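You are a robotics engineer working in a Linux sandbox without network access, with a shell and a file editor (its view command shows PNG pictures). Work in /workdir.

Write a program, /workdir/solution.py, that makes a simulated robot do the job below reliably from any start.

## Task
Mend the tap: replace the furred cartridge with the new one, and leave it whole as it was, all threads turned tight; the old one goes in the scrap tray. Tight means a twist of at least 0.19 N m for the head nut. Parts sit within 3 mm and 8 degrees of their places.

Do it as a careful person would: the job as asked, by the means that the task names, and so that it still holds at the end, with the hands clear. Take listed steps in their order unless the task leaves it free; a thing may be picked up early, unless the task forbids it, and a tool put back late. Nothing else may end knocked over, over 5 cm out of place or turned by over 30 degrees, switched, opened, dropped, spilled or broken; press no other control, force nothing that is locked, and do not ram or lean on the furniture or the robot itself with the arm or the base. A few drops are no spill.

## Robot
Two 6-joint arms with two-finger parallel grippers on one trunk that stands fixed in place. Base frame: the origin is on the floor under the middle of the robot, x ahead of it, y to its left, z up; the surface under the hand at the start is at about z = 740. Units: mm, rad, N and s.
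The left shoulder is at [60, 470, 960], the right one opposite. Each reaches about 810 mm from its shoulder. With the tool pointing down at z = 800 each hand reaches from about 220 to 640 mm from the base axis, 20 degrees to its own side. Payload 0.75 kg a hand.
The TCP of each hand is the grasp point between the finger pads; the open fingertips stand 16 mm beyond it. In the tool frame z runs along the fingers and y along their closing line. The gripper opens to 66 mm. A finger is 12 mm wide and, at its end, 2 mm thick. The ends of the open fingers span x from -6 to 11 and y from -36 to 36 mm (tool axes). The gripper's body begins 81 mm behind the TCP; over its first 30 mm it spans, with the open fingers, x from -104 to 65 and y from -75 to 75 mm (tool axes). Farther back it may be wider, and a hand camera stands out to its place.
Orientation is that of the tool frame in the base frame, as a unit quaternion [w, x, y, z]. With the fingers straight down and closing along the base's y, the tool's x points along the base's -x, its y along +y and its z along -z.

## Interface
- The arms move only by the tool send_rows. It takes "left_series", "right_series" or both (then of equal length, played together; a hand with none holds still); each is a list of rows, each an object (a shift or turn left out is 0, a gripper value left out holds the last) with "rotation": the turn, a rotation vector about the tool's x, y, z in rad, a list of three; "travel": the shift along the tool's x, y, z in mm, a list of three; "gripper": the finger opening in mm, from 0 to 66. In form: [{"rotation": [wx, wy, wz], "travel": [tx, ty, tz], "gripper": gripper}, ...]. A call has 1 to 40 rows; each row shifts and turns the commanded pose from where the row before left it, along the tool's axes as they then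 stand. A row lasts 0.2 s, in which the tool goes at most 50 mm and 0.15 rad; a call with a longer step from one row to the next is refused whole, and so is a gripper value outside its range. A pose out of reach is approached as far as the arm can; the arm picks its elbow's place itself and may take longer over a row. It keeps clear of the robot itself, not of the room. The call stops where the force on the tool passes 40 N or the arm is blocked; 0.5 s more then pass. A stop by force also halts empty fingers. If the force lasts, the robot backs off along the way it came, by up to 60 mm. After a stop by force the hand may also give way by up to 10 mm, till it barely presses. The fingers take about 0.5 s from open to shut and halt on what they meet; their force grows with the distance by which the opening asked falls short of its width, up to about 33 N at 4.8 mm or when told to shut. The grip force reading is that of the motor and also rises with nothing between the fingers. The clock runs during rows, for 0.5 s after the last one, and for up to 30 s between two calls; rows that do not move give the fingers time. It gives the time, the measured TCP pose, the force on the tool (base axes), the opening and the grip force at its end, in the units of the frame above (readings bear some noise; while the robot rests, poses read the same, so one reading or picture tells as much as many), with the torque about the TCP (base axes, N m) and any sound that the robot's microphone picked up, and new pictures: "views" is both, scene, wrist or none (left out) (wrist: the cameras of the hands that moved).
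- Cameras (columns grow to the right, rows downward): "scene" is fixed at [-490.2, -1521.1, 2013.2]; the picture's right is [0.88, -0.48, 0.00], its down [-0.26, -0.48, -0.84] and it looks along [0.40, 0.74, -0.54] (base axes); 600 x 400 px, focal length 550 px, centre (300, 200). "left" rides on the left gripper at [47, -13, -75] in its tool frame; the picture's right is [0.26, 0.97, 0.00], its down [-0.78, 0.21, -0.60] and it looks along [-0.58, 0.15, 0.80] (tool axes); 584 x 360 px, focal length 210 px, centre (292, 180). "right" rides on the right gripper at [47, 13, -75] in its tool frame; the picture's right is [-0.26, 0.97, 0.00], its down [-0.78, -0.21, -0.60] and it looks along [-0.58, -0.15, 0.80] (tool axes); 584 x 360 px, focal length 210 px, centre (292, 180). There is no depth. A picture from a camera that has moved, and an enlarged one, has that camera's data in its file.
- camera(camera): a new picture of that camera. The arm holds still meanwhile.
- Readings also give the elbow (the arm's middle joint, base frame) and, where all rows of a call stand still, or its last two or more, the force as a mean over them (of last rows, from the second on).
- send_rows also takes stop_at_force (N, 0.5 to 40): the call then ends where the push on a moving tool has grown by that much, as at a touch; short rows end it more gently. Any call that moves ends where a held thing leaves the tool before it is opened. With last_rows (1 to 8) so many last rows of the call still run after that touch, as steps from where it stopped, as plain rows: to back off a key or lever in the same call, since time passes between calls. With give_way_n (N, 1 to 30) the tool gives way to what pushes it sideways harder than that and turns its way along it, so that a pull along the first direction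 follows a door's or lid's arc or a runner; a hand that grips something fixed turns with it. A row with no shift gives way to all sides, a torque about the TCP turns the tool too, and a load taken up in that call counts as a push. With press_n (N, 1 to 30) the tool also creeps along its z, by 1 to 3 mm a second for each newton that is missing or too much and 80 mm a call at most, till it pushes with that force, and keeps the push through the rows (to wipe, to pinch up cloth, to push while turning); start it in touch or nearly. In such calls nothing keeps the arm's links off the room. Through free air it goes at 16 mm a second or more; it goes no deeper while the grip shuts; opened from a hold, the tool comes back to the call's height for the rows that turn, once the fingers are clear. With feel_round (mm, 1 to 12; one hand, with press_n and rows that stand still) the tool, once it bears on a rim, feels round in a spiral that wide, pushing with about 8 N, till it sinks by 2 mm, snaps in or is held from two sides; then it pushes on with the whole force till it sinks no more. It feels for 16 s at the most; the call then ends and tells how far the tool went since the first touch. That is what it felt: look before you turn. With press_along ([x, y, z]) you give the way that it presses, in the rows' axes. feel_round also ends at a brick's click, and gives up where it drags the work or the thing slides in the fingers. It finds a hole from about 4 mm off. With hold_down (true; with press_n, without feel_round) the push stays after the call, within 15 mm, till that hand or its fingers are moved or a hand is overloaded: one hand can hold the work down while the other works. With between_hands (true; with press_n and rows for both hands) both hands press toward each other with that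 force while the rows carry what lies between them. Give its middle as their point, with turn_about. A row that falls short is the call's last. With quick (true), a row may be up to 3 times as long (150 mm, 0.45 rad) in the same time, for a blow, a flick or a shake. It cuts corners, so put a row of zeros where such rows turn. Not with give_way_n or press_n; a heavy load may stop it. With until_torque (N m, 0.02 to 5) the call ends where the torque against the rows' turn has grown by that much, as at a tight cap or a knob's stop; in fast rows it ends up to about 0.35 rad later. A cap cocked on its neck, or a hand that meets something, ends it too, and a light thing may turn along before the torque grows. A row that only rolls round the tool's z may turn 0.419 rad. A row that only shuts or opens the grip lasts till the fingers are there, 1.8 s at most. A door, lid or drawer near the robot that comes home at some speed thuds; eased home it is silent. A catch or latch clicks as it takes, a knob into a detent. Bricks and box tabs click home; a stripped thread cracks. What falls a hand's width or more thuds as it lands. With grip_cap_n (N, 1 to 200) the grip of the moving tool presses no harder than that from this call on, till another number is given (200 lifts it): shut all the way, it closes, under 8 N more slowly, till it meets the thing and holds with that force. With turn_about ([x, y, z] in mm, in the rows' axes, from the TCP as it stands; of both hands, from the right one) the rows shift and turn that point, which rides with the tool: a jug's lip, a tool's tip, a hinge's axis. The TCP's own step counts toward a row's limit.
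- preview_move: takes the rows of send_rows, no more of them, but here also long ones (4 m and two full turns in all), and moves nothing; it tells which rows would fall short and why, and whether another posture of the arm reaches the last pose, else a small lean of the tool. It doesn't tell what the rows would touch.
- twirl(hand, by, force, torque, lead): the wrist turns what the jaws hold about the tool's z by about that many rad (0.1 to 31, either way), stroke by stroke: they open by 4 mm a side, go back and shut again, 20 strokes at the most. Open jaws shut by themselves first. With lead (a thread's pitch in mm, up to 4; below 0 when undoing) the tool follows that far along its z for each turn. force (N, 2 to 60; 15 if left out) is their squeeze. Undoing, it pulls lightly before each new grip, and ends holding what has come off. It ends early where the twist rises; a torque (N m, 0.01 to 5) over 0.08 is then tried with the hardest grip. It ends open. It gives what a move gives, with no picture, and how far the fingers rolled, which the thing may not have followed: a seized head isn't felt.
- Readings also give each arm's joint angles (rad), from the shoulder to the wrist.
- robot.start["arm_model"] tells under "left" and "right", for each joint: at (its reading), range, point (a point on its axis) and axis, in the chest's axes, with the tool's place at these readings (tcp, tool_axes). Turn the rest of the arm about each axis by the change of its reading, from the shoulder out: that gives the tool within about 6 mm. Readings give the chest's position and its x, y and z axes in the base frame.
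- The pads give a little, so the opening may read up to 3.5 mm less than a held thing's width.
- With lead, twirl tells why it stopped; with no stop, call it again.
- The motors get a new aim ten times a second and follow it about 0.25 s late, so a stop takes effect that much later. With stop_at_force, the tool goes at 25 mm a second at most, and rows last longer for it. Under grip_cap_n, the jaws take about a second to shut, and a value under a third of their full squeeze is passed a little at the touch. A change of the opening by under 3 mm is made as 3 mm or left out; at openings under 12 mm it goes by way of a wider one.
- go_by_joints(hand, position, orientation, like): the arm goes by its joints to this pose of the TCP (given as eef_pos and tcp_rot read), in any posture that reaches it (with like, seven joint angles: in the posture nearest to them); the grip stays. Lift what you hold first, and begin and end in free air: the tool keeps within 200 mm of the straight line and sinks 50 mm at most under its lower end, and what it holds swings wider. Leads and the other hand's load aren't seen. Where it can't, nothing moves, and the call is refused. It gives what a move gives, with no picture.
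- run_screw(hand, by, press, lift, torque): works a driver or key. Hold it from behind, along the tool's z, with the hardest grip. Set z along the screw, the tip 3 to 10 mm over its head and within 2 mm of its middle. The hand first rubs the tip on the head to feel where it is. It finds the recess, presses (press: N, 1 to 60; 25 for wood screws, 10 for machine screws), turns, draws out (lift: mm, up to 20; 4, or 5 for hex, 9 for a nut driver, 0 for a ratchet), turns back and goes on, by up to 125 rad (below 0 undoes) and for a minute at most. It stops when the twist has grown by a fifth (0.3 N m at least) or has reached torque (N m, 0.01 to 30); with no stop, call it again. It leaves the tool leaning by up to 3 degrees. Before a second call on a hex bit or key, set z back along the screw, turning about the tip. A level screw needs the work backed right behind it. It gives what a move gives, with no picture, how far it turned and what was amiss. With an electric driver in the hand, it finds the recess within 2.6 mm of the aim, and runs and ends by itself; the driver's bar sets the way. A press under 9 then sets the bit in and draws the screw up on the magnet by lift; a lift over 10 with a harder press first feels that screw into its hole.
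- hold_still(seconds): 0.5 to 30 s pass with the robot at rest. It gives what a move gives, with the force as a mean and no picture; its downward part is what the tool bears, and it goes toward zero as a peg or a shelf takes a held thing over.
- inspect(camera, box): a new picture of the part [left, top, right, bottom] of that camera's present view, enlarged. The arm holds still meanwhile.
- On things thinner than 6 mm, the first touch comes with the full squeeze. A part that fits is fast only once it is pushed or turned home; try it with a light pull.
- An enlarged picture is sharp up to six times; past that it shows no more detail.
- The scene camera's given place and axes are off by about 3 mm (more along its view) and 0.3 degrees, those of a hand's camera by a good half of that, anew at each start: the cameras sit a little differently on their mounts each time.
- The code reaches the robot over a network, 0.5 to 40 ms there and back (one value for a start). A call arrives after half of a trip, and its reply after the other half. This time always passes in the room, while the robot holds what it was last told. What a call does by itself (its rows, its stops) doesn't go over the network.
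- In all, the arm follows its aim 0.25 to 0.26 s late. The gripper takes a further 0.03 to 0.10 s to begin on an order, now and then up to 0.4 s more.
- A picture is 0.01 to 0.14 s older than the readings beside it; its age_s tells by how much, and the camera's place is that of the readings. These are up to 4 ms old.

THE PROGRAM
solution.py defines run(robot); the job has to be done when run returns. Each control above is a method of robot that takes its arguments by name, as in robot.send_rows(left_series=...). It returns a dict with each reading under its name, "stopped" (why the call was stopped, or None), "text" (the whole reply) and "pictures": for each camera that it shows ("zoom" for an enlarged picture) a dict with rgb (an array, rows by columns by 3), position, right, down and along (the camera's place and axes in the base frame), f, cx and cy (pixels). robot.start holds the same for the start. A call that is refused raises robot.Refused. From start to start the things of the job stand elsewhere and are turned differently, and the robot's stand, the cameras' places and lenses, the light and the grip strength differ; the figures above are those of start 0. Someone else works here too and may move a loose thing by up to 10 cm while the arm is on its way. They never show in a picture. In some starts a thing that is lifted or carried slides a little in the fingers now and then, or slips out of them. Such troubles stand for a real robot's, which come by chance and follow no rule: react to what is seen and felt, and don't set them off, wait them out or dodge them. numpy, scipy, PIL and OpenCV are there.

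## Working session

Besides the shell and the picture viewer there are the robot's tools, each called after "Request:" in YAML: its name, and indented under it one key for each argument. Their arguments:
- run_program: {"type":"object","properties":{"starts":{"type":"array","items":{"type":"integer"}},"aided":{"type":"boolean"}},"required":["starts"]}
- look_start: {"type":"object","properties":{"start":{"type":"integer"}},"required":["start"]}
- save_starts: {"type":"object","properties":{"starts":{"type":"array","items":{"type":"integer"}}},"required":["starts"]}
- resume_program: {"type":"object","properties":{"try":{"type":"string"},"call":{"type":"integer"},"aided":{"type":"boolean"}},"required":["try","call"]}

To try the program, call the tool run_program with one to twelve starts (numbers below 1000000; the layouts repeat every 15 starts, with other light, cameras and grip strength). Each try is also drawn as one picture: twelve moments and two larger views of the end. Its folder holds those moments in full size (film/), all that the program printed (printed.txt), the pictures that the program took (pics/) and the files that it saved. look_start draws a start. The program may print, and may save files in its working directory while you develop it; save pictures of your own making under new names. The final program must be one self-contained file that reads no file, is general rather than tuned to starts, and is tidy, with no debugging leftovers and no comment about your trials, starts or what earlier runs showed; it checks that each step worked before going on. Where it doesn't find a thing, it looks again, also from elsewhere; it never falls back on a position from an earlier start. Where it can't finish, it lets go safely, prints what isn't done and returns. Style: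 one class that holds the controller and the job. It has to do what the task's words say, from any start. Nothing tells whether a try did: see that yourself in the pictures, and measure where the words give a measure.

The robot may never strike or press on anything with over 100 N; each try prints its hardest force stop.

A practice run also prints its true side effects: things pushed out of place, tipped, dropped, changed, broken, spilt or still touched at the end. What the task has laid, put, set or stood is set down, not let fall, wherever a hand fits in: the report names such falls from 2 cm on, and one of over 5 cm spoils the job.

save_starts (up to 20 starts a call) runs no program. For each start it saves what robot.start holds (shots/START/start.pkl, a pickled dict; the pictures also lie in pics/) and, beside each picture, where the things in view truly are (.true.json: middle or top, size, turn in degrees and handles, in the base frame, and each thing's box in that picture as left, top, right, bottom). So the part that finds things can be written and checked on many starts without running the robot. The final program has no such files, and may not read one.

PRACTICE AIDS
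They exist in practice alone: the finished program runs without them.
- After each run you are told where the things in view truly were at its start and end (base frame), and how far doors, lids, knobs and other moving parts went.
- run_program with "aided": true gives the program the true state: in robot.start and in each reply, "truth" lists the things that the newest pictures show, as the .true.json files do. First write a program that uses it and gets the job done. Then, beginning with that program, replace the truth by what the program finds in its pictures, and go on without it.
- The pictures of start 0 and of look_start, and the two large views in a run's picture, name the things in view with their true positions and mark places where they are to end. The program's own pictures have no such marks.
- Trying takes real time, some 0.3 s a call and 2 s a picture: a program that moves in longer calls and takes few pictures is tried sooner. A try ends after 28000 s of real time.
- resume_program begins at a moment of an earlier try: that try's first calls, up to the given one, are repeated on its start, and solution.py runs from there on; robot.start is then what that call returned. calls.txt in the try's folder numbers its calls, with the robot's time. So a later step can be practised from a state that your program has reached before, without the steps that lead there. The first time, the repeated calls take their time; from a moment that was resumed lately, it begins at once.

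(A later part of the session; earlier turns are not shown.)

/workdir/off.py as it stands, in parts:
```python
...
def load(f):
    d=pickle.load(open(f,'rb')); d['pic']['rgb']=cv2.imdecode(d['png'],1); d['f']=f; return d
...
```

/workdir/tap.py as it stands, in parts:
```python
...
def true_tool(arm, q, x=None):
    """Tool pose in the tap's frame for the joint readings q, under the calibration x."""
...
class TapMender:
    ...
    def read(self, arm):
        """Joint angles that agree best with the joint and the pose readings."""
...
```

```bash
cd /workdir; cat > b19.py <<'E'
import sys,pickle,glob,re,numpy as np
from tap import *
for r in sorted(sum([glob.glob('runs/'+a+'*') for a in sys.argv[1:]],[])):
    try: d=pickle.load(open(r+'/trace.pkl','rb'))
    except Exception: continue
    L=open(r+'/log.txt').read().split('\n'); i=[k for k,l in enumerate(L) if '==== tighten' in l]
    if not i: continue
    n0=int(L[i[0]].split()[0][1:]); on=False; out=[]; k=0
    for t in d['trace']:
        if t['n']>n0 and t['control']=='send_rows':
            side='left' if 'left_series' in t['kw'] else 'right'; T=true_tool(d[side],t['q'+side[0]],t['x'+side[0]])[0]; k+='until_torque' in t['kw']
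            if 'torque grew' in (t['r']['stopped'] or ''): on=True; out.append(f'//{k}:'+t['r']['stopped'].split()[3])
            if on and t['r'][side+'_finger_gap']>50: on=False
            if on: e=T[:3,:3].T@(T[:3,3]*[1,1,0]); out.append(f"{t['r'][side+'_torque'][2]*100:.0f}({e[0]:.0f},{t['q'+side[0]][5]*100:.0f})"); q=t['q'+side[0]][2]; s=side[0]
    print(r[11:],s,'%.2f'%q,' '.join(out))
E
python3 b19.py 047; grep -h "nut" runs/047_start199/log.txt | tail -3 | cut -c1-150; ls runs/047_start199
```

```text
art192 r 1.09 //5:34 -50(0,128) 21(0,128) 45(0,131) 45(0,133) 50(0,137) 63(-0,139) -31(-0,138)
art193 r 0.76 //5:34 -9(1,124) 43(1,125) 48(1,128) 43(1,131) 45(1,135) 64(1,136) -7(1,136)
art194 r 1.00 //5:37 -35(2,154) 33(2,155) 68(2,156) -11(2,156)
art195 r 1.29 //5:36 -49(-0,158) 24(-0,158) 46(-0,160) 44(-0,163) 53(-0,166) -41(-0,165)
art196 r 0.58 //5:33 -29(0,127) 45(0,128) 47(0,130) 47(0,133) 64(0,136) -3(0,135)
art197 l 0.82 //5:32 -41(3,-109) 15(3,-109) 43(3,-112) 46(2,-115) 42(2,-118) 44(2,-121) 46(2,-123) 51(3,-126) -45(2,-126)
art198 l 0.80 //5:36 -44(2,-148) 26(2,-148) 45(2,-150) 46(2,-153) 44(2,-156) 46(2,-159) 56(2,-162) -31(2,-161)
art199 r 0.95 //5:33 -44(-0,120) 41(-0,121) 45(0,123) 34(1,126) 11(2,130) 21(2,133) 18(3,136) 26(3,139) -21(4,139)
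art200 r 1.02 //5:31 -47(-1,103) 16(-1,103) 48(-1,105) 50(-1,108) 44(-1,111) 64(-1,114) -39(-1,114)
art201 r 0.58 //5:34 -40(0,129) 38(0,129) 45(0,132) 44(0,135) 46(0,138) 46(0,141) 45(1,144) 58(1,147) -36(1,147)
art202 r 1.03 //5:34 -45(-0,123) 36(-0,123) 47(-0,126) 50(-0,128) 63(-0,131) -43(-0,131)
art203 r 1.30 //5:33 -42(0,116) 39(0,117) 45(0,119) 50(0,121) 47(0,124) 48(0,127) 65(0,130) -24(0,129)
#380 at_nut r=1.03 step=[-0.2 -0.1  0.4] [-0.  0.  0.] at [ -1.  -1. 137.] ax [ 0.  0. 10.]
#449 at_nut r=1.06 step=[-0.6 -0.8  0.5] [-1.  1.  0.] at [ -1.  -1. 130.] ax [ 0.  0. 10.]
#453 at_nut r=1.05 step=[0.1 0.3 0.3] [ 0. -0. -0.] at [ -0.  -0. 130.] ax [ 0.  0. 10.]
calls.txt
dbg
film
film.png
log.txt
pics
printed.txt
shots
solution.py
trace.pkl
```

```bash
cd /workdir; ls; wc -l tap.py; df -h . | tail -1; grep -n "def " job.py
```

```text
__pycache__
_t.py
arms.py
b1.pkl
b1.py
b10.py
b11.py
b12.py
b13.py
b14.py
b15.py
b16.py
b17.py
b18.py
b19.py
b2.py
b3.py
b4.py
b5.py
b6.py
b7.py
b8.py
b9.py
build.sh
core.py
dbg.py
ed.py
geo.py
job.py
kin.py
lag.py
look.py
mkb1.py
mkstage.py
mont.py
off.py
old
pics
plan.py
res.json
runs
ser.py
shots
sol_dbg.py
sol_res.py
sol_stage.py
sol_v1.py
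solution.py
st.py
stage.json
start0
tap.py
tr.py
vis.py
vt.py
1678 tap.py
/dev/vda        252G  8.8G   73G  11% /
3:    def visit(self, arm, part):
22:    def feel_ring(self, arm, grip):
34:    def close_on(self, arm, part):
47:    def rise(self, arm, by, step=6.):
54:    def part_from(self, arm, under):
66:    def drag_clear(self, arm, part, grip):
68:        def room(way):
88:    def take(self, arm, part):
116:    def owner(self, part):
119:    def fetch(self, part):
133:    def let_go(self, arm, pose=None):
141:    def bring(self, arm, spots, hover, taker=None):
147:    def set_down(self, arm, spots, taker=None, blind=False):
158:    def set_aside(self, arm, blind=False):
163:    def seat(self, arm, point, mouth, base=None):
183:    def wound(arm):
187:    def round_nut(self, arm, wound):
193:    def reach_nut(self):
202:    def leave_nut(self, arm):
206:    def start_stroke(self, arm, wound):
215:    def end_stroke(self, arm, turned):
221:    def comes_free(self, arm, turn=0.):
231:    def unscrew(self):
251:    def tighten(self):
277:    def take_off(self, part):
288:    def scrap(self):
300:    def put_on(self, part):
317:    def feel_spring(self):
335:    def recover(self):
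349:    def withdraw(self, arm):
356:    def steps_left(self):
380:    def attempt(self, action):
388:    def run(self):
403:def run(robot):
```

```bash
cd /workdir; cat job.py
```

```text
    # ------------------------------------------------------------ handling

    def visit(self, arm, part):
        """Brings the open hand near a part and looks where exactly that is; returns the pose for a grip."""
        self.make_way(arm)
        for _ in range(3):
            place, choice = self.middle(part), self.rank(*self.grips(arm, part))[1]
            if choice is None:
                self.put(part, part.pose, not part.finds)  # what the search has found may be something else
                raise Trouble("the %s hand finds no way to the %s" % (arm.name, part.name))
            end_on = part is self.nut and choice[1] > .7  # its end only mirrors the table, so it is looked at from above
            self.travel(arm, self.hub(arm, place) if end_on else self.before(part, self.grip_pose(part, *choice)), 15.)
            self.grip(arm, self.opening(part))
            self.locate(arm, part)
            if np.linalg.norm(self.middle(part) - place) < 10:
                grip = self.grip_pose(part, *choice)
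                if end_on:
                    self.travel(arm, self.before(part, grip), 15.)
                return grip
        raise Trouble("the %s does not keep its place" % part.name)

    def feel_ring(self, arm, grip):
        """Feels for the ring's top, so that the fingertips come to the ring and not to what lies under it."""
        top = nudged(grip, UP * 6)
        self.move(arm, nudged(top, UP * 10), 8., 1.)
        self.grip(arm, 18)
        touch = self.lower(arm, top, step=2.)
        self.relax(arm)
        self.move(arm, nudged(top, UP * (touch + 3)))
        self.grip(arm, 42)
        self.move(arm, nudged(grip, UP * touch), 3.)
        self.settle(arm, nudged(grip, UP * touch), .7, 1.)

    def close_on(self, arm, part):
        self.relax(arm)
        self.grip(arm, 0)
        if not -3 < arm.gap - self.hold_place(part)[1] < 2.2:
            self.put(part, part.pose, False)
            raise Trouble("the fingers have not caught the %s" % part.name)
        local = inverse(self.pose(arm)) @ part.pose
        axis, middle = unit(local[:3, 2] * [1, 0, 1]), apply(local, UP * self.hold_place(part)[0]) * [1, 0, 1]
        arm.hold = SimpleNamespace(part=part, local=stand(middle - axis * self.hold_place(part)[0], axis), gap=arm.gap, slide=0.,
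                                   tilt=quarter_turns(axis) * np.pi / 2, taken_at=self.pose(arm)[:3, 3])
        self.put(part, part.pose, False)
        part.finds.clear()

    def rise(self, arm, by, step=6.):
        """Lifts the hand by so much, or as far as the carrying height and the arm's reach allow."""
        pose = self.pose(arm)
        for way in np.arange(min(by, CARRY_Z - pose[2, 3]), 4, -10.):
            if self.stretch(arm, nudged(pose, UP * way)) < 600 and route(arm, arm.q, nudged(pose, UP * way), step):
                return self.move(arm, nudged(pose, UP * way), step)

    def part_from(self, arm, under):
        """Lifts the ring a little and looks whether the cartridge under it has stayed; if not, puts both back."""
        rest = self.pose(arm)
        self.rise(arm, 25)
        poses = [nudged(under.pose, UP * way) for way in (0, self.pose(arm)[2, 3] - rest[2, 3])]
        guesses = [self.guess(under, pose, (2, 2, .03, .01), doubt) for pose, doubt in zip(poses, (0, .1))]
        found = self.examine(arm, under, guesses)
        if found.rating > SEEN - .2 and found.pose[2, 3] > under.pose[2, 3] + 12:
            self.lower(arm, rest)
            self.let_go(arm, nudged(under.pose, UP * under.ledge))
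            raise Trouble("the %s came up with the ring" % under.name)

    def drag_clear(self, arm, part, grip):
        """If the fingers have no room beside a lying part, they are set astride its top and drag it into the open."""
        def room(way):
            return min(self.room(hand[hand[:, 2] < point[2] + 25] + way, posts)[:, :-1].min(), 15)

        point, width = self.middle(part), part.waist[1]
        posts = self.posts(point)
        hand = apply(grip, np.vstack([hand_points(round(width)), hand_points(round(self.opening(part)))]))
        ways = [rotm(UP * turn) @ grip[:3, 1] * length for turn in (0, .4, -.4, .8, -.8) for length in (50, -50)]
        way = max(ways, key=lambda each: room(each) + room(each / 3))
        if room(0) < min(1.5, room(way) - 5):
            over = nudged(grip, UP * (point[2] + width / 2 - hand[:, 2].min()))
            self.grip(arm, .6 * width)
            self.move(arm, nudged(over, UP * 8), 8., 1.)
            self.lower(arm, over, step=2.)
            for _ in range(5):
                self.shift(arm, aside=way / 5)
            self.put(part, nudged(part.pose, .8 * way), False)
            self.relax(arm)
            self.rise(arm, 30)
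            raise Trouble("the %s lay too close to other things" % part.name)

    def take(self, arm, part):
        grip = self.visit(arm, part)
        if not self.stands(part):
            self.drag_clear(arm, part, grip)
        under = next((each for each in (self.old, self.new) if self.rider(each) is part), None)
        threaded = part is self.nut and self.on_tap(part)
        if part is self.ring and self.stands(part):
            self.feel_ring(arm, grip)
        elif self.clearance(grip) < 6:
            self.move(arm, nudged(grip, UP * 10), 8., .8)
            touch = self.lower(arm, nudged(grip, -UP * self.clearance(grip)), step=2.)
            self.relax(arm)
            self.move(arm, nudged(grip, UP * touch), 3., .8)
        else:
            self.move(arm, grip, 8., .8)
        self.close_on(arm, part)
        self.cap_fast &= part is not self.cap
        if threaded and not self.comes_free(arm, .05):
            self.nut_free = False
            raise Trouble("the nut is still on its thread")
        if under:
            self.part_from(arm, under)
        if is_slanted(grip):
            self.move(arm, self.before(part, grip), 6.)
        else:
            self.rise(arm, 80)
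        self.check_hold(arm)

    def owner(self, part):
        return self.left if part is self.old else self.right

    def fetch(self, part):
        """Takes the part upright into the hand that is to place it; one that lies badly is first stood on a free spot."""
        owner = self.owner(part)
        for _ in range(TRIES):
            effort = self.rank(*self.grips(owner, part))[0]
            helper = self.right if owner is self.left else self.left
            arm = helper if effort > 25 and self.rank(*self.grips(helper, part), effort - 20)[1] else owner
            self.take(arm, part)
            upright = self.stands(part) and arm.lean - .2 < upright_lean(arm.hold.local[:3, 2]) < .7
            if arm is owner and (upright or part is self.old):
                return arm
            self.set_aside(arm)
        raise Trouble("the %s cannot be taken upright" % part.name)

    def let_go(self, arm, pose=None):
        """Opens the fingers on a part that rests on something, and draws them clear of it."""
        self.relax(arm)
        hold, arm.hold = arm.hold, None
        self.put(hold.part, self.pose(arm) @ hold.local if pose is None else pose)
        self.grip(arm, min(arm.gap + 20, 64))
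        self.rise(arm, self.top(hold.part) + 34 - self.pose(arm)[2, 3], 8.)

    def bring(self, arm, spots, hover, taker=None):
        """Carries the held part to so high over the best of the spots; returns that point and the heading."""
        point, heading = self.easiest(*self.placings(arm, spots, hover, taker))
        self.travel(arm, self.holding(arm, point + UP * hover, heading), 15.)
        return point, heading

    def set_down(self, arm, spots, taker=None, blind=False):
        """Sets the held part down on the best of the spots; blind, it feels for the ground from higher up."""
        part, (point, heading) = arm.hold.part, self.bring(arm, spots, 35., taker)
        blind = blind or not self.check_hold(arm)
        if not blind:
            self.move(arm, self.holding(arm, point + UP * 12, heading), 8., 2.)
        self.lower(arm, self.holding(arm, point - UP * 15 * blind, heading))
        self.let_go(arm, self.at_rest(part, self.pose(arm) @ arm.hold.local))
        part.times_laid = 0 if self.stands(part) else part.times_laid + 1
        self.visit(arm, part)

    def set_aside(self, arm, blind=False):
        """Sets the held part down on a free spot where the hand that is to place it can take it well."""
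        owner = self.owner(arm.hold.part)
        self.set_down(arm, self.free_spots([arm, owner]), owner, blind)

    def seat(self, arm, point, mouth, base=None):
        """Lowers the held part from over the height of the mouth till it rests at the point, on the part base."""
        hover = mouth + 10 - point[2]
        heading = self.bring(arm, [(0., point)], hover)[1]
        self.locate(arm, base) if base else self.sight(arm)
        for ahead, aside in ((0, 0), (0, 0), (2.5, 0), (-2.5, 0), (0, 2), (0, -2), (5, 0), (-5, 0)):
            if not self.check_hold(arm):
                raise Trouble("the %s is not seen in the fingers" % arm.hold.part.name)
            aim = point + rotm(UP * heading) @ [ahead, aside, 0]
            self.move(arm, self.holding(arm, aim + UP * hover, heading), 8., .7)
            short = self.lower(arm, self.holding(arm, aim, heading), step=3.5)
            if short < (6 if arm.hold.part is self.spring else 3.5):
                return
            self.relax(arm)
            self.move(arm, nudged(self.pose(arm), UP * (hover - short)), 6.)
        raise Trouble("the %s does not go into its place" % arm.hold.part.name)

    # ----------------------------------------------------------- the thread

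    @staticmethod
    def wound(arm):
        """How far the wrist is turned anticlockwise."""
        return arm.side * arm.q[5]

    def round_nut(self, arm, wound):
        """The tool's pose at the nut with the wrist wound that far: upright, unless the arm would be stretched straight."""
        point, bearing = UP * (self.nut.pose[2, 3] + 24), self.bearing(arm, AXIS)
        pose = tool_frame(point, bearing, max(self.stretch(arm, tool_frame(point, bearing)) - 597, 0) / 195)
        return nudged(pose, np.r_[0, 0, 0, -wound * pose[:3, 2]])

    def reach_nut(self):
        arm = self.nearer(AXIS)
        self.make_way(arm)
        self.travel(arm, tool_frame(UP * 205, self.bearing(arm, AXIS), arm.lean), 15.)
        self.grip(arm, 62)
        self.locate(arm, self.nut)
        self.move(arm, self.round_nut(arm, 0.), 8.)
        return arm

    def leave_nut(self, arm):
        self.shift(arm, roll=-self.wound(arm))
        self.move(arm, tool_frame(UP * 205, self.bearing(arm, AXIS), arm.lean), 8.)

    def start_stroke(self, arm, wound):
        """Takes the nut with the wrist wound that far."""
        self.shift(arm, roll=wound - self.wound(arm))
        self.settle(arm, self.round_nut(arm, wound), 1.)
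        self.relax(arm)
        self.grip(arm, 0)
        if abs(arm.gap - self.nut.grip[1]) > 2.5:
            raise Trouble("the fingers have not caught the nut")

    def end_stroke(self, arm, turned):
        self.put(self.nut, stand(UP * np.clip(self.nut.pose[2, 3] + turned * LEAD, NUT_TIGHT_Z, NUT_FREE_Z), UP))
        self.relax(arm)
        self.grip(arm, 60)
        self.settle(arm, self.round_nut(arm, self.wound(arm)), 4.)

    def comes_free(self, arm, turn=0.):
        """Tries with a growing pull, and with small undoing turns if asked, whether the gripped nut can be lifted."""
        height = self.pose(arm)[2, 3]
        for _ in range(14):
            pull, twist = arm.lift > -14, turn and arm.twist > -.25
            if self.pose(arm)[2, 3] > height + 6 or not (pull or twist):
                break
            self.shift(arm, 4. * pull, turn * twist)
        return self.pose(arm)[2, 3] > height + 6

    def unscrew(self):
        arm = self.reach_nut()
        self.nut_tight = False
        for stroke in range(9):
            self.start_stroke(arm, -2.)
            if stroke == 0 and self.nut.pose[2, 3] < NUT_FREE_Z - 3:
                self.shift(arm, roll=.7)
            way = 2 - self.wound(arm)
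            stopped = self.shift(arm, way * LEAD, roll=way, until_torque=.25)
            self.relax(arm)
            rest = self.pose(arm)
            self.nut_free = bool(stopped or stroke >= 4) and self.comes_free(arm)
            if self.nut_free:
                self.relax(arm)
                self.lower(arm, rest, step=2.)
            self.end_stroke(arm, 20. if self.nut_free else self.wound(arm) + 2)
            if self.nut_free:
                return self.leave_nut(arm)
        raise Trouble("the nut does not come off")

    def tighten(self):
        arm, twist = self.reach_nut(), 0
        self.nut_free = False
        for _ in range(10):
            self.start_stroke(arm, 2.)
            self.shift(arm, -4.)
            if self.shift(arm, -4 * LEAD, roll=-4., rows=40, until_torque=.25):
                gap = arm.gap
                for _ in range(20):
                    self.shift(arm, roll=-.03)
                    twist = max(twist, arm.twist)
                    if twist > .5 or arm.gap < gap - 1.5:  # the latter shows that the pads creep off the nut
                        break
            self.end_stroke(arm, self.wound(arm) - 2)
            if twist > .4:
                break
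        self.leave_nut(arm)
        self.locate(arm, self.nut)
        self.nut_tight = twist > .4 and self.nut.pose[2, 3] < NUT_TIGHT_Z + 4
        if not self.nut_tight:
            self.unscrew()
            self.take_off(self.nut)
            raise Trouble("the nut has not run down its thread")

    # ------------------------------------------------------------- the job

    def take_off(self, part):
        """Takes a part off the tap and stands it aside; the ring goes straight onto the new cartridge."""
        arm = self.fetch(part)
        if part is self.ring and self.is_at(self.new, HOLDER):
            point = apply(self.new.pose, UP * self.new.ledge)
            self.seat(arm, point, self.top(self.new), self.new)
            self.let_go(arm, stand(point, UP))
            self.visit(arm, part)
        else:
            self.set_aside(arm)

    def scrap(self):
        arm = self.fetch(self.old)
        for _ in range(3):
            point = self.ground(self.tray[:2, 3])
            self.bring(arm, [(0., point)], 90.)
            if not self.locate_tray(arm):
                self.find_tray()
            if np.linalg.norm(self.tray[:2, 3] - point[:2]) < 20:
                self.set_down(arm, [(0., self.ground(self.tray[:2, 3]))])
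                return self.find_tray()
        raise Trouble("the tray is not where it was")

    def put_on(self, part):
        arm, point = self.fetch(part), UP * part.home
        if arm.hold.slide > 14:
            raise Trouble("the %s has slid in the fingers" % part.name)
        self.heard, self.spring_felt = "", self.spring_felt and part is self.cap
        self.seat(arm, point, 120. if part is self.new else self.top(self.new))
        if part is self.cap:
            for _ in range(8):
                if "snap" not in self.heard and arm.lift < 28:
                    self.shift(arm, -3., rest=1)
            self.cap_fast = "snap" in self.heard
        self.let_go(arm, stand(point, UP))
        if part is not self.spring:
            self.visit(arm, part)
        if not self.is_fitted(part):
            raise Trouble("the %s does not sit in its place" % part.name)

    def feel_spring(self):
        """Pinches the stem above the nut, to feel whether the spring stands round it."""
        arm = self.right
        self.make_way(arm)
        grip = self.grip_pose(self.spring, *self.easiest(*self.grips(arm, self.spring)))
        self.travel(arm, self.before(self.new, grip), 15.)
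        self.grip(arm, 44)
        self.locate(arm, self.nut)
        self.move(arm, nudged(grip, UP), 8., 1.)
        self.relax(arm)
        self.grip(arm, 0)
        self.spring_felt = abs(arm.gap - self.spring.grip[1]) < 3
        self.grip(arm, 44)
        self.rise(arm, 45)
        if not self.spring_felt:
            self.lose(self.spring)
            raise Trouble("the spring is not on the stem")

    def recover(self):
        """After a trouble, puts down what is held and draws the open hands back."""
        for arm in self.arms:
            self.relax(arm)
            if arm.hold is None:
                self.grip(arm, min(arm.gap + 20, 66))
                self.rise(arm, 100)
            elif np.linalg.norm(self.pose(arm)[:3, 3] - arm.hold.taken_at) < 7:
                self.let_go(arm)
            else:
                self.rise(arm, 100)
                self.set_aside(arm, blind=True)
        self.upset = False

    def withdraw(self, arm):
        """Takes the hand away from the work; what it still holds is lowered where it is."""
        if arm.hold:
            self.lower(arm, nudged(self.pose(arm), -UP * (self.pose(arm) @ arm.hold.local)[2, 3]))
            self.let_go(arm)
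        self.park(arm)

    def steps_left(self):
        """What is still to be done, in its order: a name and an action for each step."""
        missing = [part.name for part in dropwhile(self.is_fitted, [self.new, self.ring, self.nut, self.spring, self.cap])]
        steps = [(self.upset, "free the hands", self.recover),
                 (self.left.lean is None, "find the tap with the left hand", partial(self.calibrate, self.left)),
                 (self.tray is None, "find the tray", self.find_tray),
                 (self.right.lean is None, "find the tap with the right hand", partial(self.calibrate, self.right))]
        find = {part.name: ("find the " + part.name, partial(self.search, part)) for part in self.parts}
        riders = [rider.name for rider in map(self.rider, self.parts) if rider]
        steps += [(not (part.placed or part.sought or part.name in riders), *find[part.name]) for part in self.parts]
        for part in (self.cap, self.nut, self.spring, self.ring):
            rides = part is self.rider(self.nut) or part is self.rider(self.new)
            in_the_way = part.name in missing and self.on_tap(part) and not rides
            steps += [(in_the_way and part is self.nut and not self.nut_free, "unscrew the nut", self.unscrew),
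                      (in_the_way, "take the %s off" % part.name, partial(self.take_off, part))]
        scrapped = self.old.placed and self.over_tray(self.middle(self.old))
        steps += [(not self.old.placed, *find[self.old.name]), (not scrapped, "put the old cartridge in the tray", self.scrap)]
        for part in (self.new, self.ring, self.nut, self.spring, self.cap):
            steps += [(not part.placed, *find[part.name]),
                      (part.name in missing, "fit the " + part.name, partial(self.put_on, part)),
                      (part is self.nut and ("nut" in missing or not self.nut_tight), "tighten the nut", self.tighten),
                      (part is self.spring and ("spring" in missing or not self.spring_felt), "feel the spring", self.feel_spring)]
        return [(name, action) for due, name, action in steps if due]

    def attempt(self, action):
        try:
            action()
            self.setbacks = max(self.setbacks - .5, 0)
        except (Trouble, ValueError) as trouble:  # a fit or a plan that has nothing to go on raises the latter
            print("Trouble: %s." % trouble)
            self.upset, self.setbacks = True, self.setbacks + 1

    def run(self):
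        """Does the first of the steps that are left, till there is none or one has been tried too often."""
        tries = Counter()
        while self.steps_left():
            name, action = self.steps_left()[0]
            tries[name] += 1
            if tries[name] > TRIES * (4 if action == self.recover else 1) or any(part.sought > 3 for part in self.parts):
                break
            self.attempt(action)
        for arm in self.arms:
            self.attempt(partial(self.withdraw, arm))
        left = dict(self.steps_left())
        print("Not done: %s." % "; ".join(left) if left else "The tap is mended.")


def run(robot):
    TapMender(robot).run()
```

```bash
cd /workdir; cat arms.py; cat build.sh; cat b19.py
```

```text
class TapMender:
    """The controller of both arms, and the job."""

    def __init__(self, robot):
        self.robot = robot
        self.now = dict(robot.start)
        self.views = list(robot.start["pictures"].values())
        self.heard = ""
        self.arms = self.left, self.right = self.make_arm("left"), self.make_arm("right")
        self.cap = self.make_part("cap", CAP, (18, 36.8), (19, 36.8), 145.)
        self.spring = self.make_part("spring", SPRING, (23, 17.6), (16, 17.6), 145.)
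        self.nut = self.make_part("nut", NUT, (20, 42.3), (18, 42.3), NUT_FREE_Z, self.spring, 35.)
        self.ring = self.make_part("ring", RING, (3.5, 29), (5, 29), 132.)
        self.old = self.make_part("old cartridge", OLD, (72, 8), (41, 29.5), 86., self.ring, 46.)
        self.new = self.make_part("new cartridge", NEW, (72, 8), (41, 29.5), 86., self.ring, 46.)
        self.parts = [self.cap, self.nut, self.old, self.new, self.spring, self.ring]
        self.nut.pose[2, 3] = NUT_TIGHT_Z
        self.new.pose[:3, 3] = *HOLDER, 4
        self.tray = None
        self.nut_free, self.nut_tight, self.cap_fast, self.spring_felt = False, True, True, False
        self.upset, self.setbacks = False, 0
        self.chance = np.random.default_rng(0)

    # ----------------------------------------------------------- the parts

    @staticmethod
    def make_part(name, drums, grip, waist, home, carries=None, ledge=0.):
        """Grip and waist are height and width where it is taken, standing and lying; home is its foot's height in the tap."""
        return SimpleNamespace(name=name, drums=drums, grip=grip, waist=waist, home=home, carries=carries, ledge=ledge,
                               pose=stand(UP * home, UP), placed=True, sought=0, finds=[], times_laid=0)

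    @staticmethod
    def rider(part):
        """The part that sits loosely on this one's ledge, if any does."""
        rider = part.carries
        if rider and rider.placed == part.placed and np.linalg.norm(rider.pose[:3, 3] - apply(part.pose, UP * part.ledge)) < 6:
            return rider
        return None

    def put(self, part, pose, placed=True):
        """Notes where a part is; one that is held or lost is not placed."""
        rider = self.rider(part)
        part.pose, part.placed = pose, placed
        if rider:
            self.put(rider, nudged(pose, pose[:3, 2] * part.ledge), placed)

    def lose(self, rider):
        """Notes that a part is no longer on its ledge."""
        self.put(rider, nudged(rider.pose, -20 * UP), False)

    def drums(self, part):
        """The part's shape with its rider on it; the spring has play there, so it only hides things."""
        rider = self.rider(part)
        riding = [drum[:3] + (None, None) if rider is self.spring else drum for drum in rider.drums] if rider else []
        return part.drums + [(bottom + part.ledge, top + part.ledge, *rest) for bottom, top, *rest in riding]

    def size(self, part):
        """Height and radius."""
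        return np.max([drum[1:3] for drum in self.drums(part)], 0)

    def top(self, part):
        height, radius = self.size(part)
        return part.pose[2, 3] + max(height * part.pose[2, 2], 0) + radius * np.hypot(*part.pose[:2, 2])

    @staticmethod
    def middle(part):
        return apply(part.pose, UP * part.waist[0])

    @staticmethod
    def stands(part):
        return part.pose[2, 2] > .8

    @staticmethod
    def resting(part, point, axis):
        """The pose at which the part rests on the point, with its axis along the one given."""
        low = min(min(bottom * axis[2], top * axis[2]) - radius * np.hypot(*axis[:2]) for bottom, top, radius, *_ in part.drums)
        return stand(point - np.r_[axis[:2] * part.waist[0], low], axis)

    def at_rest(self, part, pose):
        """The pose to which the part settles on the ground from this one: standing, upturned or lying."""
        axis = unit(np.round(pose[2, 2]) * UP if abs(pose[2, 2]) > .7 else pose[:3, 2] * [1, 1, 0])
        return self.resting(part, self.ground(apply(pose, UP * part.waist[0])[:2]), axis)

    @staticmethod
    def is_at(part, place):
        return part.placed and np.linalg.norm(part.pose[:2, 3] - place) < 5 and part.pose[2, 2] > .99

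    def on_tap(self, part):
        return part.placed and np.linalg.norm(self.middle(part)[:2]) < 25 and self.middle(part)[2] > 100

    def is_fitted(self, part):
        if part is self.spring:
            return self.rider(self.nut) is part
        if part is self.new and part.finds:  # the tap's brass rim looks like it, so a find there has to be gripped first
            return False
        return self.is_at(part, AXIS) and part.pose[2, 3] < part.home + 4.5 and (part is not self.cap or self.cap_fast)

    def over_tray(self, point):
        return self.tray is not None and (np.abs(apply(inverse(self.tray), point)[:2]) < TRAY_HALF - 10).all()

    def ground(self, place):
        """The point of the table, the tap's plate, the holder or the tray at this place."""
        if (np.abs(place - [50, -160]) < [22, 50]).all():
            return np.r_[place, 22.]
        return np.r_[place, 8. if (np.abs(place) < [50, 60]).all() else 4. * self.over_tray(np.r_[place, 0])]

    # ------------------------------------------------------------ the arms

    def make_arm(self, name):
        start = self.robot.start
        model = start["arm_model"][name]
        chest = frame(start["chest position"], np.array(start["chest axes"]).T)
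        axes = np.array(model["axis"])[JOINTS] @ chest[:3, :3].T
        arm = SimpleNamespace(
            name=name, side=1 if name == "left" else -1, hold=None, lean=None, sag=np.zeros(6), barred=[],
            at=np.array(model["at"])[JOINTS], axes=unit(axes), points=apply(chest, np.array(model["point"])[JOINTS]),
            tool=chest @ frame(model["tcp"], np.array(model["tool_axes"]).T),
            limits=np.array(model["range"])[JOINTS].T + [[.12], [-.12]])
        self.read(arm)
        arm.command, arm.q_seen = arm.q.copy(), arm.q.copy()
        arm.mount = inverse(forward(arm, arm.q)[0]) @ camera_frame(start["pictures"][name])
        self.reset(arm, AXIS)
        return arm

    @staticmethod
    def reset(arm, tap):
        """Begins the arm's calibration afresh, with the tap at that place of the base frame."""
        arm.x = np.zeros(27)
        arm.x[15:18] = arm.points[1] - np.r_[tap, TABLE_Z]
        arm.slop = np.array([1.5, 1.5, 2, 3, 3, 3]) * 1e-3
        arm.cov = np.diag(np.r_[.02, .02, .025, .06, .04, .07, arm.slop, .01, .01, .01,
                                12, 12, 3, .002, .002, .03, 1.5, 1.5, 1.5, .003, .003, .003] ** 2)

    def read(self, arm):
        """Joint angles that agree best with the joint and the pose readings."""
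        w, x, y, z = self.now[arm.name + "_tcp_rot"]
        pose = frame(self.now[arm.name + "_eef_pos"], Rotation.from_quat([x, y, z, w]).as_matrix())
        q = np.array(self.now[arm.name + "_joint angles"])[JOINTS]
        at, jacobian = forward(arm, q)
        weight = np.array([.12, .12, .12, 8e-4, 8e-4, 8e-4]) ** -2
        arm.q = q + np.linalg.solve(jacobian.T * weight @ jacobian + np.eye(6) / 6e-4 ** 2,
                                    jacobian.T * weight @ between(at, pose))
        arm.gap = self.now[arm.name + "_finger_gap"]
        arm.lift = self.now[arm.name + "_wrist_force"][2]
        arm.twist = self.now[arm.name + "_torque"][2]

    def call(self, control, **arguments):
        try:
            reply = getattr(self.robot, control)(**arguments)
        except self.robot.Refused as refusal:
            raise Trouble("a call was refused (%s)" % refusal)
        self.now.update(reply)
        self.heard += "".join(line for line in reply["text"].splitlines() if line.startswith("heard"))
        self.read(self.left)
        self.read(self.right)
        return reply

    def pose(self, arm):
        return true_tool(arm, arm.q)[0]

    def send(self, arm, commands, rest=0, gripper=None, **options):
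        """Sends joint commands as rows; returns why the arm was stopped, if it was."""
        rows, last, stopped = [], forward(arm, arm.command)[0], None
        for command in commands:
            way = between(last, forward(arm, command)[0])
            count = int(max(np.linalg.norm(way[:3]) / 40, np.linalg.norm(way[3:]) / .135)) + 1
            for arm.command in np.linspace(arm.command, command, count + 1)[1:]:
                pose = forward(arm, arm.command)[0]
                step, last = inverse(last) @ pose, pose
                rows.append({"travel": step[:3, 3].tolist(), "rotation": rotv(step[:3, :3]).tolist()})
        single = len(rows) == 1
        rows += [{} for _ in range(rest)]
        if gripper is not None:
            rows[0]["gripper"] = float(gripper)
        while rows and not stopped:
            reply, rows = self.call("send_rows", **{arm.name + "_series": rows[:40]}, **options), rows[40:]
            stopped = reply["stopped"] or ("out of reach" if "out of reach" in reply["text"] else None)
        if stopped and not (single and stopped == "out of reach"):  # a single row that falls short stays in force
            arm.command = arm.q.copy()
        if arm.hold and (arm.gap < arm.hold.gap / 2 or "left the tool" in (stopped or "")):
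            part, local, arm.hold = arm.hold.part, arm.hold.local, None
            self.put(part, self.pose(arm) @ local, False)
            raise Trouble("the %s slipped out of the fingers" % part.name)
        return stopped

    def follow(self, arm, path, learn=.5, start=None, friction=FRICTION, **options):
        """Runs along joint waypoints, each joint's command leading by that joint's friction."""
        path, start = np.array(path), arm.q if start is None else start
        steps = np.diff(np.vstack([start, path]), axis=0)
        lead, leads = np.clip((arm.command - start - arm.sag) / friction, -1, 1), []
        for k in range(len(path)):
            ahead = steps[k:k + 3].sum(0)
            lead = np.where(np.abs(ahead) > 8e-4, np.sign(ahead), lead * .5)
            leads.append(lead)
        stopped = self.send(arm, path + arm.sag + friction * leads, **options)
        if stopped == "out of reach":  # this pose is avoided from now on, and left the way it was come to
            arm.barred.append(self.pose(arm))
            self.send(arm, [np.vstack([start] * 3 + [path])[np.abs(path - arm.q).sum(1).argmin()] + arm.sag])
        if stopped:
            raise Trouble("the %s arm was stopped (%s)" % (arm.name, stopped))
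        miss, moved = path[-1] - arm.q, (np.abs(lead) == 1) & (np.abs(path[-1] - start) > 8e-4)
        bend = BEND * (miss[2] - np.clip(miss[2], -.015, .015)) * (arm.q[2] < .9)
        sag = arm.sag + np.clip((miss - bend) * moved * learn, -.008, .008)
        arm.sag = np.clip(sag, -.025, .025)
        arm.command = arm.command - bend - (sag - arm.sag)  # these are no sag but errors in the reckoned command

    def move(self, arm, goal, step=25., within=None, **options):
        """Goes along the straight line to the goal pose, slowly at both ends."""
        path = route(arm, arm.q, goal, step)
        if path is None:
            raise Trouble("the %s arm cannot reach that far" % arm.name)
        self.follow(arm, path, **options)
        if within:
            self.settle(arm, goal, within)

    def settle(self, arm, goal, within, upright=.5):
        """Takes out the error that friction has left, moving as few joints as will do."""
        weight, friction = np.array([1, 1, upright, 40, 40, 10]), FRICTION
        for tries in range(25):
            pose, jacobian = true_tool(arm, arm.q)
            error, jacobian = between(pose, goal) * weight, jacobian * weight[:, None]
            if np.linalg.norm(error) < within * max(1, tries / 10):
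                return
            chosen = []
            while len(chosen) < 6:
                fits = {j: np.linalg.lstsq(jacobian[:, chosen + [j]], error, rcond=None)[0] for j in range(6) if j not in chosen}
                left = {j: np.linalg.norm(error - jacobian[:, chosen + [j]] @ step) for j, step in fits.items()}
                chosen.append(min(left, key=left.get))
                if left[chosen[-1]] < .6 * within:
                    break
            way = np.zeros(6)
            way[chosen] = fits[chosen[-1]] / max(1, np.abs(fits[chosen[-1]]).max() / .06)
            target = arm.q + way
            self.follow(arm, [target], friction=friction)
            overshoot = np.maximum((arm.q - target) * np.sign(way) - .002, 0)  # a joint that bears little load has less friction
            friction = np.maximum(friction - .5 * overshoot * (tries > 0), .15 * FRICTION)
        raise Trouble("the %s hand does not get to its place" % arm.name)

    def lower(self, arm, goal, push=5., step=3.):
        """Goes straight down in short steps till something bears the hand up; returns its height over the goal."""
        height, free, sags = self.pose(arm)[2, 3] - goal[2, 3], [], [arm.sag.copy()]
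        last = solve(arm, nudged(goal, UP * height), arm.q)[0]
        while height > -3 * step - 3:
            height -= step
            target = solve(arm, nudged(goal, UP * height), last)[0]
            self.follow(arm, [target], learn=.3, start=last)
            last = target
            sags.append(arm.sag.copy())
            if arm.lift > (np.median(free[-5:]) + push if len(free) >= 2 else 20):
                arm.sag = sags[max(len(sags) - 3, 0)]
                break
            free.append(arm.lift)
        return self.pose(arm)[2, 3] - goal[2, 3]

    def shift(self, arm, up=0., turn=0., roll=0., aside=0., rows=1, **options):
        """Raises the command as it stands, so that a push that is there stays; turn and the wrist's roll are anticlockwise."""
        way = solve(arm, nudged(self.pose(arm), np.r_[UP * up + aside, UP * turn]), arm.q)[0] - arm.q
        way[5] += arm.side * roll
        return self.send(arm, np.linspace(arm.command, arm.command + way, rows + 1)[1:], **options)

    def relax(self, arm):
        self.send(arm, [arm.q + arm.sag])

    def grip(self, arm, opening):
        self.send(arm, [], rest=1, gripper=opening)

#!/bin/sh
cd /workdir && cat geo.py vis.py arms.py plan.py look.py job.py > tap.py && python3 -c "import tap"
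import sys,pickle,glob,re,numpy as np
from tap import *
for r in sorted(sum([glob.glob('runs/'+a+'*') for a in sys.argv[1:]],[])):
    try: d=pickle.load(open(r+'/trace.pkl','rb'))
    except Exception: continue
    L=open(r+'/log.txt').read().split('\n'); i=[k for k,l in enumerate(L) if '==== tighten' in l]
    if not i: continue
    n0=int(L[i[0]].split()[0][1:]); on=False; out=[]; k=0
    for t in d['trace']:
        if t['n']>n0 and t['control']=='send_rows':
            side='left' if 'left_series' in t['kw'] else 'right'; T=true_tool(d[side],t['q'+side[0]],t['x'+side[0]])[0]; k+='until_torque' in t['kw']
            if 'torque grew' in (t['r']['stopped'] or ''): on=True; out.append(f'//{k}:'+t['r']['stopped'].split()[3])
            if on and t['r'][side+'_finger_gap']>50: on=False
            if on: e=T[:3,:3].T@(T[:3,3]*[1,1,0]); out.append(f"{t['r'][side+'_torque'][2]*100:.0f}({e[0]:.0f},{t['q'+side[0]][5]*100:.0f})"); q=t['q'+side[0]][2]; s=side[0]
    print(r[11:],s,'%.2f'%q,' '.join(out))
```

```bash
cd /workdir; python3 b19.py 047; python3 b19.py 043 | cut -c1-200; cat sol_dbg.py; cat sol_stage.py; cat mkstage.py
```

```text
art192 r 1.09 //5:34 -50(0,128) 21(0,128) 45(0,131) 45(0,133) 50(0,137) 63(-0,139) -31(-0,138)
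art193 r 0.76 //5:34 -9(1,124) 43(1,125) 48(1,128) 43(1,131) 45(1,135) 64(1,136) -7(1,136)
art194 r 1.00 //5:37 -35(2,154) 33(2,155) 68(2,156) -11(2,156)
art195 r 1.29 //5:36 -49(-0,158) 24(-0,158) 46(-0,160) 44(-0,163) 53(-0,166) -41(-0,165)
art196 r 0.58 //5:33 -29(0,127) 45(0,128) 47(0,130) 47(0,133) 64(0,136) -3(0,135)
art197 l 0.82 //5:32 -41(3,-109) 15(3,-109) 43(3,-112) 46(2,-115) 42(2,-118) 44(2,-121) 46(2,-123) 51(3,-126) -45(2,-126)
art198 l 0.80 //5:36 -44(2,-148) 26(2,-148) 45(2,-150) 46(2,-153) 44(2,-156) 46(2,-159) 56(2,-162) -31(2,-161)
art199 r 0.95 //5:33 -44(-0,120) 41(-0,121) 45(0,123) 34(1,126) 11(2,130) 21(2,133) 18(3,136) 26(3,139) -21(4,139)
art200 r 1.02 //5:31 -47(-1,103) 16(-1,103) 48(-1,105) 50(-1,108) 44(-1,111) 64(-1,114) -39(-1,114)
art201 r 0.58 //5:34 -40(0,129) 38(0,129) 45(0,132) 44(0,135) 46(0,138) 46(0,141) 45(1,144) 58(1,147) -36(1,147)
art202 r 1.03 //5:34 -45(-0,123) 36(-0,123) 47(-0,126) 50(-0,128) 63(-0,131) -43(-0,131)
art203 r 1.30 //5:33 -42(0,116) 39(0,117) 45(0,119) 50(0,121) 47(0,124) 48(0,127) 65(0,130) -24(0,129)
art181 r 0.69 //5:16 -47(1,148) 19(1,148) 45(1,150) 50(1,153) 48(1,156) 64(2,159) -28(2,159)
art182 l 0.82 //5:15 -41(1,-132) 19(1,-132) 59(1,-134) -40(1,-133)
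art183 l 0.77 //5:15 -44(0,-131) 11(0,-131) 44(0,-133) 76(0,-135) -32(0,-135)
art184 r 0.97 //5:14 -46(3,105) 14(3,105) 28(3,108) 22(4,112) 32(4,114) 30(4,117) 41(5,120) 41(4,122) 50(4,125) 47(4,128) 46(5,131) 55(5,135) -41(5,134)
art185 r 1.02 //5:15 -30(6,126) 47(6,126) 38(6,130) 11(7,133) 35(8,136) 35(8,138) 41(9,142) 47(9,145) 36(10,147) 47(11,150) 55(11,153) -10(11,153)
art186 r 0.60 //5:16 -41(1,143) 20(1,143) 47(1,145) 73(1,147) -32(1,147)
art187 r 1.04 //5:13 -48(0,83) 15(0,83) 50(0,85) 45(0,88) 47(0,91) 47(0,94) 87(1,96) -41(1,95)
art188 r 1.30 //5:15 -44(-1,125) 20(-1,126) 41(-1,128) 53(-1,130) -39(-1,129)
art189 l 1.18 //5:15 -34(-2,-120) 33(-2,-120) 87(-2,-121) -22(-2,-121)
art190 r 1.02 //5:14 -46(0,109) 18(0,109) 47(0,112) 44(0,114) 62(0,117) -44(0,117)
art191 r 1.03 //5:15 -48(0,132) 21(0,132) 77(0,133) -40(0,132)
import sys,os; sys.path.insert(0,'/workdir')
from dbg import *
class J(Debug,TapMender): pass
def run(robot):
    s=J(robot)
    t=s.truth('cap'); s.origin=t and np.array(t['centre'])*[1,1,0]+[0,0,740]
    try: s.run(); print('calls',s.ncall)
    except Exception as e:
        s.note(brief(e)); s.log(traceback.format_exc())
    finally: s.dump()
import sys,os; sys.path.insert(0,'/workdir')
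from dbg import *
CFG=json.load(open('/workdir/stage.json'))
class J(Debug,TapMender):
    def scan(s,*a):
        if s.ncall>1000: raise RuntimeError('too long')
        return super().scan(*a)
    fuse=None; plan=(); trick=None
    def flipping(s,part): return s.plan.get('flip')==part.name and abs(part.pose[2,2])<.5
    def flip(s,part): part.pose=stand(apply(part.pose,UP*2*part.waist[0]),-part.pose[:3,2])
    def grips(s,arm,part):
        f=s.flipping(part) and arm.hold is None
        if f: s.flip(part)
        try: return super().grips(arm,part)
        finally:
            if f: s.flip(part)
    def check_hold(s,arm): return not getattr(arm.hold,'fake',0) and super().check_hold(arm)
    def let_go(s,arm,pose=None):
        h=arm.hold; super().let_go(arm,pose)
        if getattr(h,'fake',0):
            if s.stands(h.part): s.plan.pop('flip'); s.put(h.part,h.part.pose,False); raise Trouble('staged flip')
            s.flip(h.part)
    def close_on(s,arm,part):
        f=s.flipping(part)
        if f: s.flip(part)
        s.close_on2(arm,part); arm.hold.fake=f
    def close_on2(s,arm,part):
        s.count=getattr(s,'count',Counter()); s.count[part.name[:3]]+=1; key=part.name[:3]+str(s.count[part.name[:3]])
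        up=s.plan.get('slid',{}).get(key,0)
        if up: s.move(arm,nudged(s.pose(arm),UP*up),6.,.8); s.note('STAGED slide',key,up)
        super().close_on(arm,part); s.fuse=None
        if up: arm.hold.local=inverse(s.pose(arm))@nudged(s.pose(arm)@arm.hold.local,UP*up)
        v=s.plan.get(key)
        if v is not None and not isinstance(v,list): s.fuse=v
    def take(s,arm,part):
        super().take(arm,part); v=s.plan.get(part.name[:3]+str(s.count[part.name[:3]]))
        if isinstance(v,list):   # [x,y,z,lean change]: tip the part over there and drop it from z
            x,y,z,dl=v; h,l=attitude(s.pose(arm)); s.make_way(arm); P=np.array([x,y,0.]); s.travel(arm,s.hub(arm,P)); b=s.bearing(arm,P)
            s.travel(arm,tool_frame(P+UP*(z+30),b,l+dl)); s.move(arm,tool_frame(P+UP*z,b,l+dl)); s.drop(arm)
    def drop(s,arm):
        h=arm.hold; arm.hold=None; s.note('STAGED drop',h.part.name[:3],'from',(s.pose(arm)@h.local)[:3,3].round())
        s.grip(arm,min(arm.gap+8,66)); s.send(arm,[],rest=2); s.put(h.part,s.pose(arm)@h.local,False); raise Trouble('    staged')
    def follow(s,arm,path,*a,**k):
        if arm.hold and s.fuse is not None:
            P=np.array([s.pose(arm)[:3,3]]+[true_tool(arm,q)[0][:3,3] for q in path]); d=np.cumsum(np.linalg.norm(np.diff(P,axis=0),axis=1))
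            if d[-1]>s.fuse:
                n=int(np.argmax(d>s.fuse))+1; s.fuse=None; super().follow(arm,path[:n],*a,**k); s.drop(arm)
            s.fuse-=d[-1]
        super().follow(arm,path,*a,**k)
    def put_on(s,part):
        key='mv'+part.name[:3]
        if key in s.plan:
            d=s.plan.pop(key); s.put(part,nudged(part.pose,np.r_[d,0])); s.note('STAGED belief',key,d)
        super().put_on(part)
    def feel_ring(s,arm,grip):
        super().feel_ring(arm,grip)
        if s.plan.pop('deep',0): s.move(arm,nudged(s.pose(arm),-6*UP),3.); s.note('STAGED deep')
def stage(s,robot):
    t=s.truth('cap'); key=min(CFG,key=lambda k:np.abs(np.array(CFG[k]['eef'])-robot.start['right_eef_pos']-0).sum()+np.abs(np.array(CFG[k]['tap'])-t['centre'][:2]).sum())
    s.plan=CFG[key]['plan']; s.origin=np.array(t['centre'])*[1,1,0]+[0,0,740]
def run(robot):
    s=J(robot); stage(s,robot)
    try: s.run(); print('calls',s.ncall)
    except Exception as e:
        s.note(brief(e)); s.log(traceback.format_exc())
    finally: s.dump()
import sys,json,pickle,numpy as np
TAP={0:(396,-90),8:(396,-90),1:(446,-40),6:(446,-40),13:(446,-40),2:(396,10),3:(396,10),4:(396,-40),5:(396,-40),11:(396,-40),7:(446,-90),10:(446,-90),12:(446,-90),14:(446,-90),9:(396,60)}
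plans=eval(sys.argv[1])
json.dump({k:dict(eef=list(map(float,pickle.load(open(f'/workdir/shots/{k%15}/start.pkl','rb'))['right_eef_pos'])),tap=TAP[k%15],plan=p) for k,p in plans.items()},open('/workdir/stage.json','w'))
```

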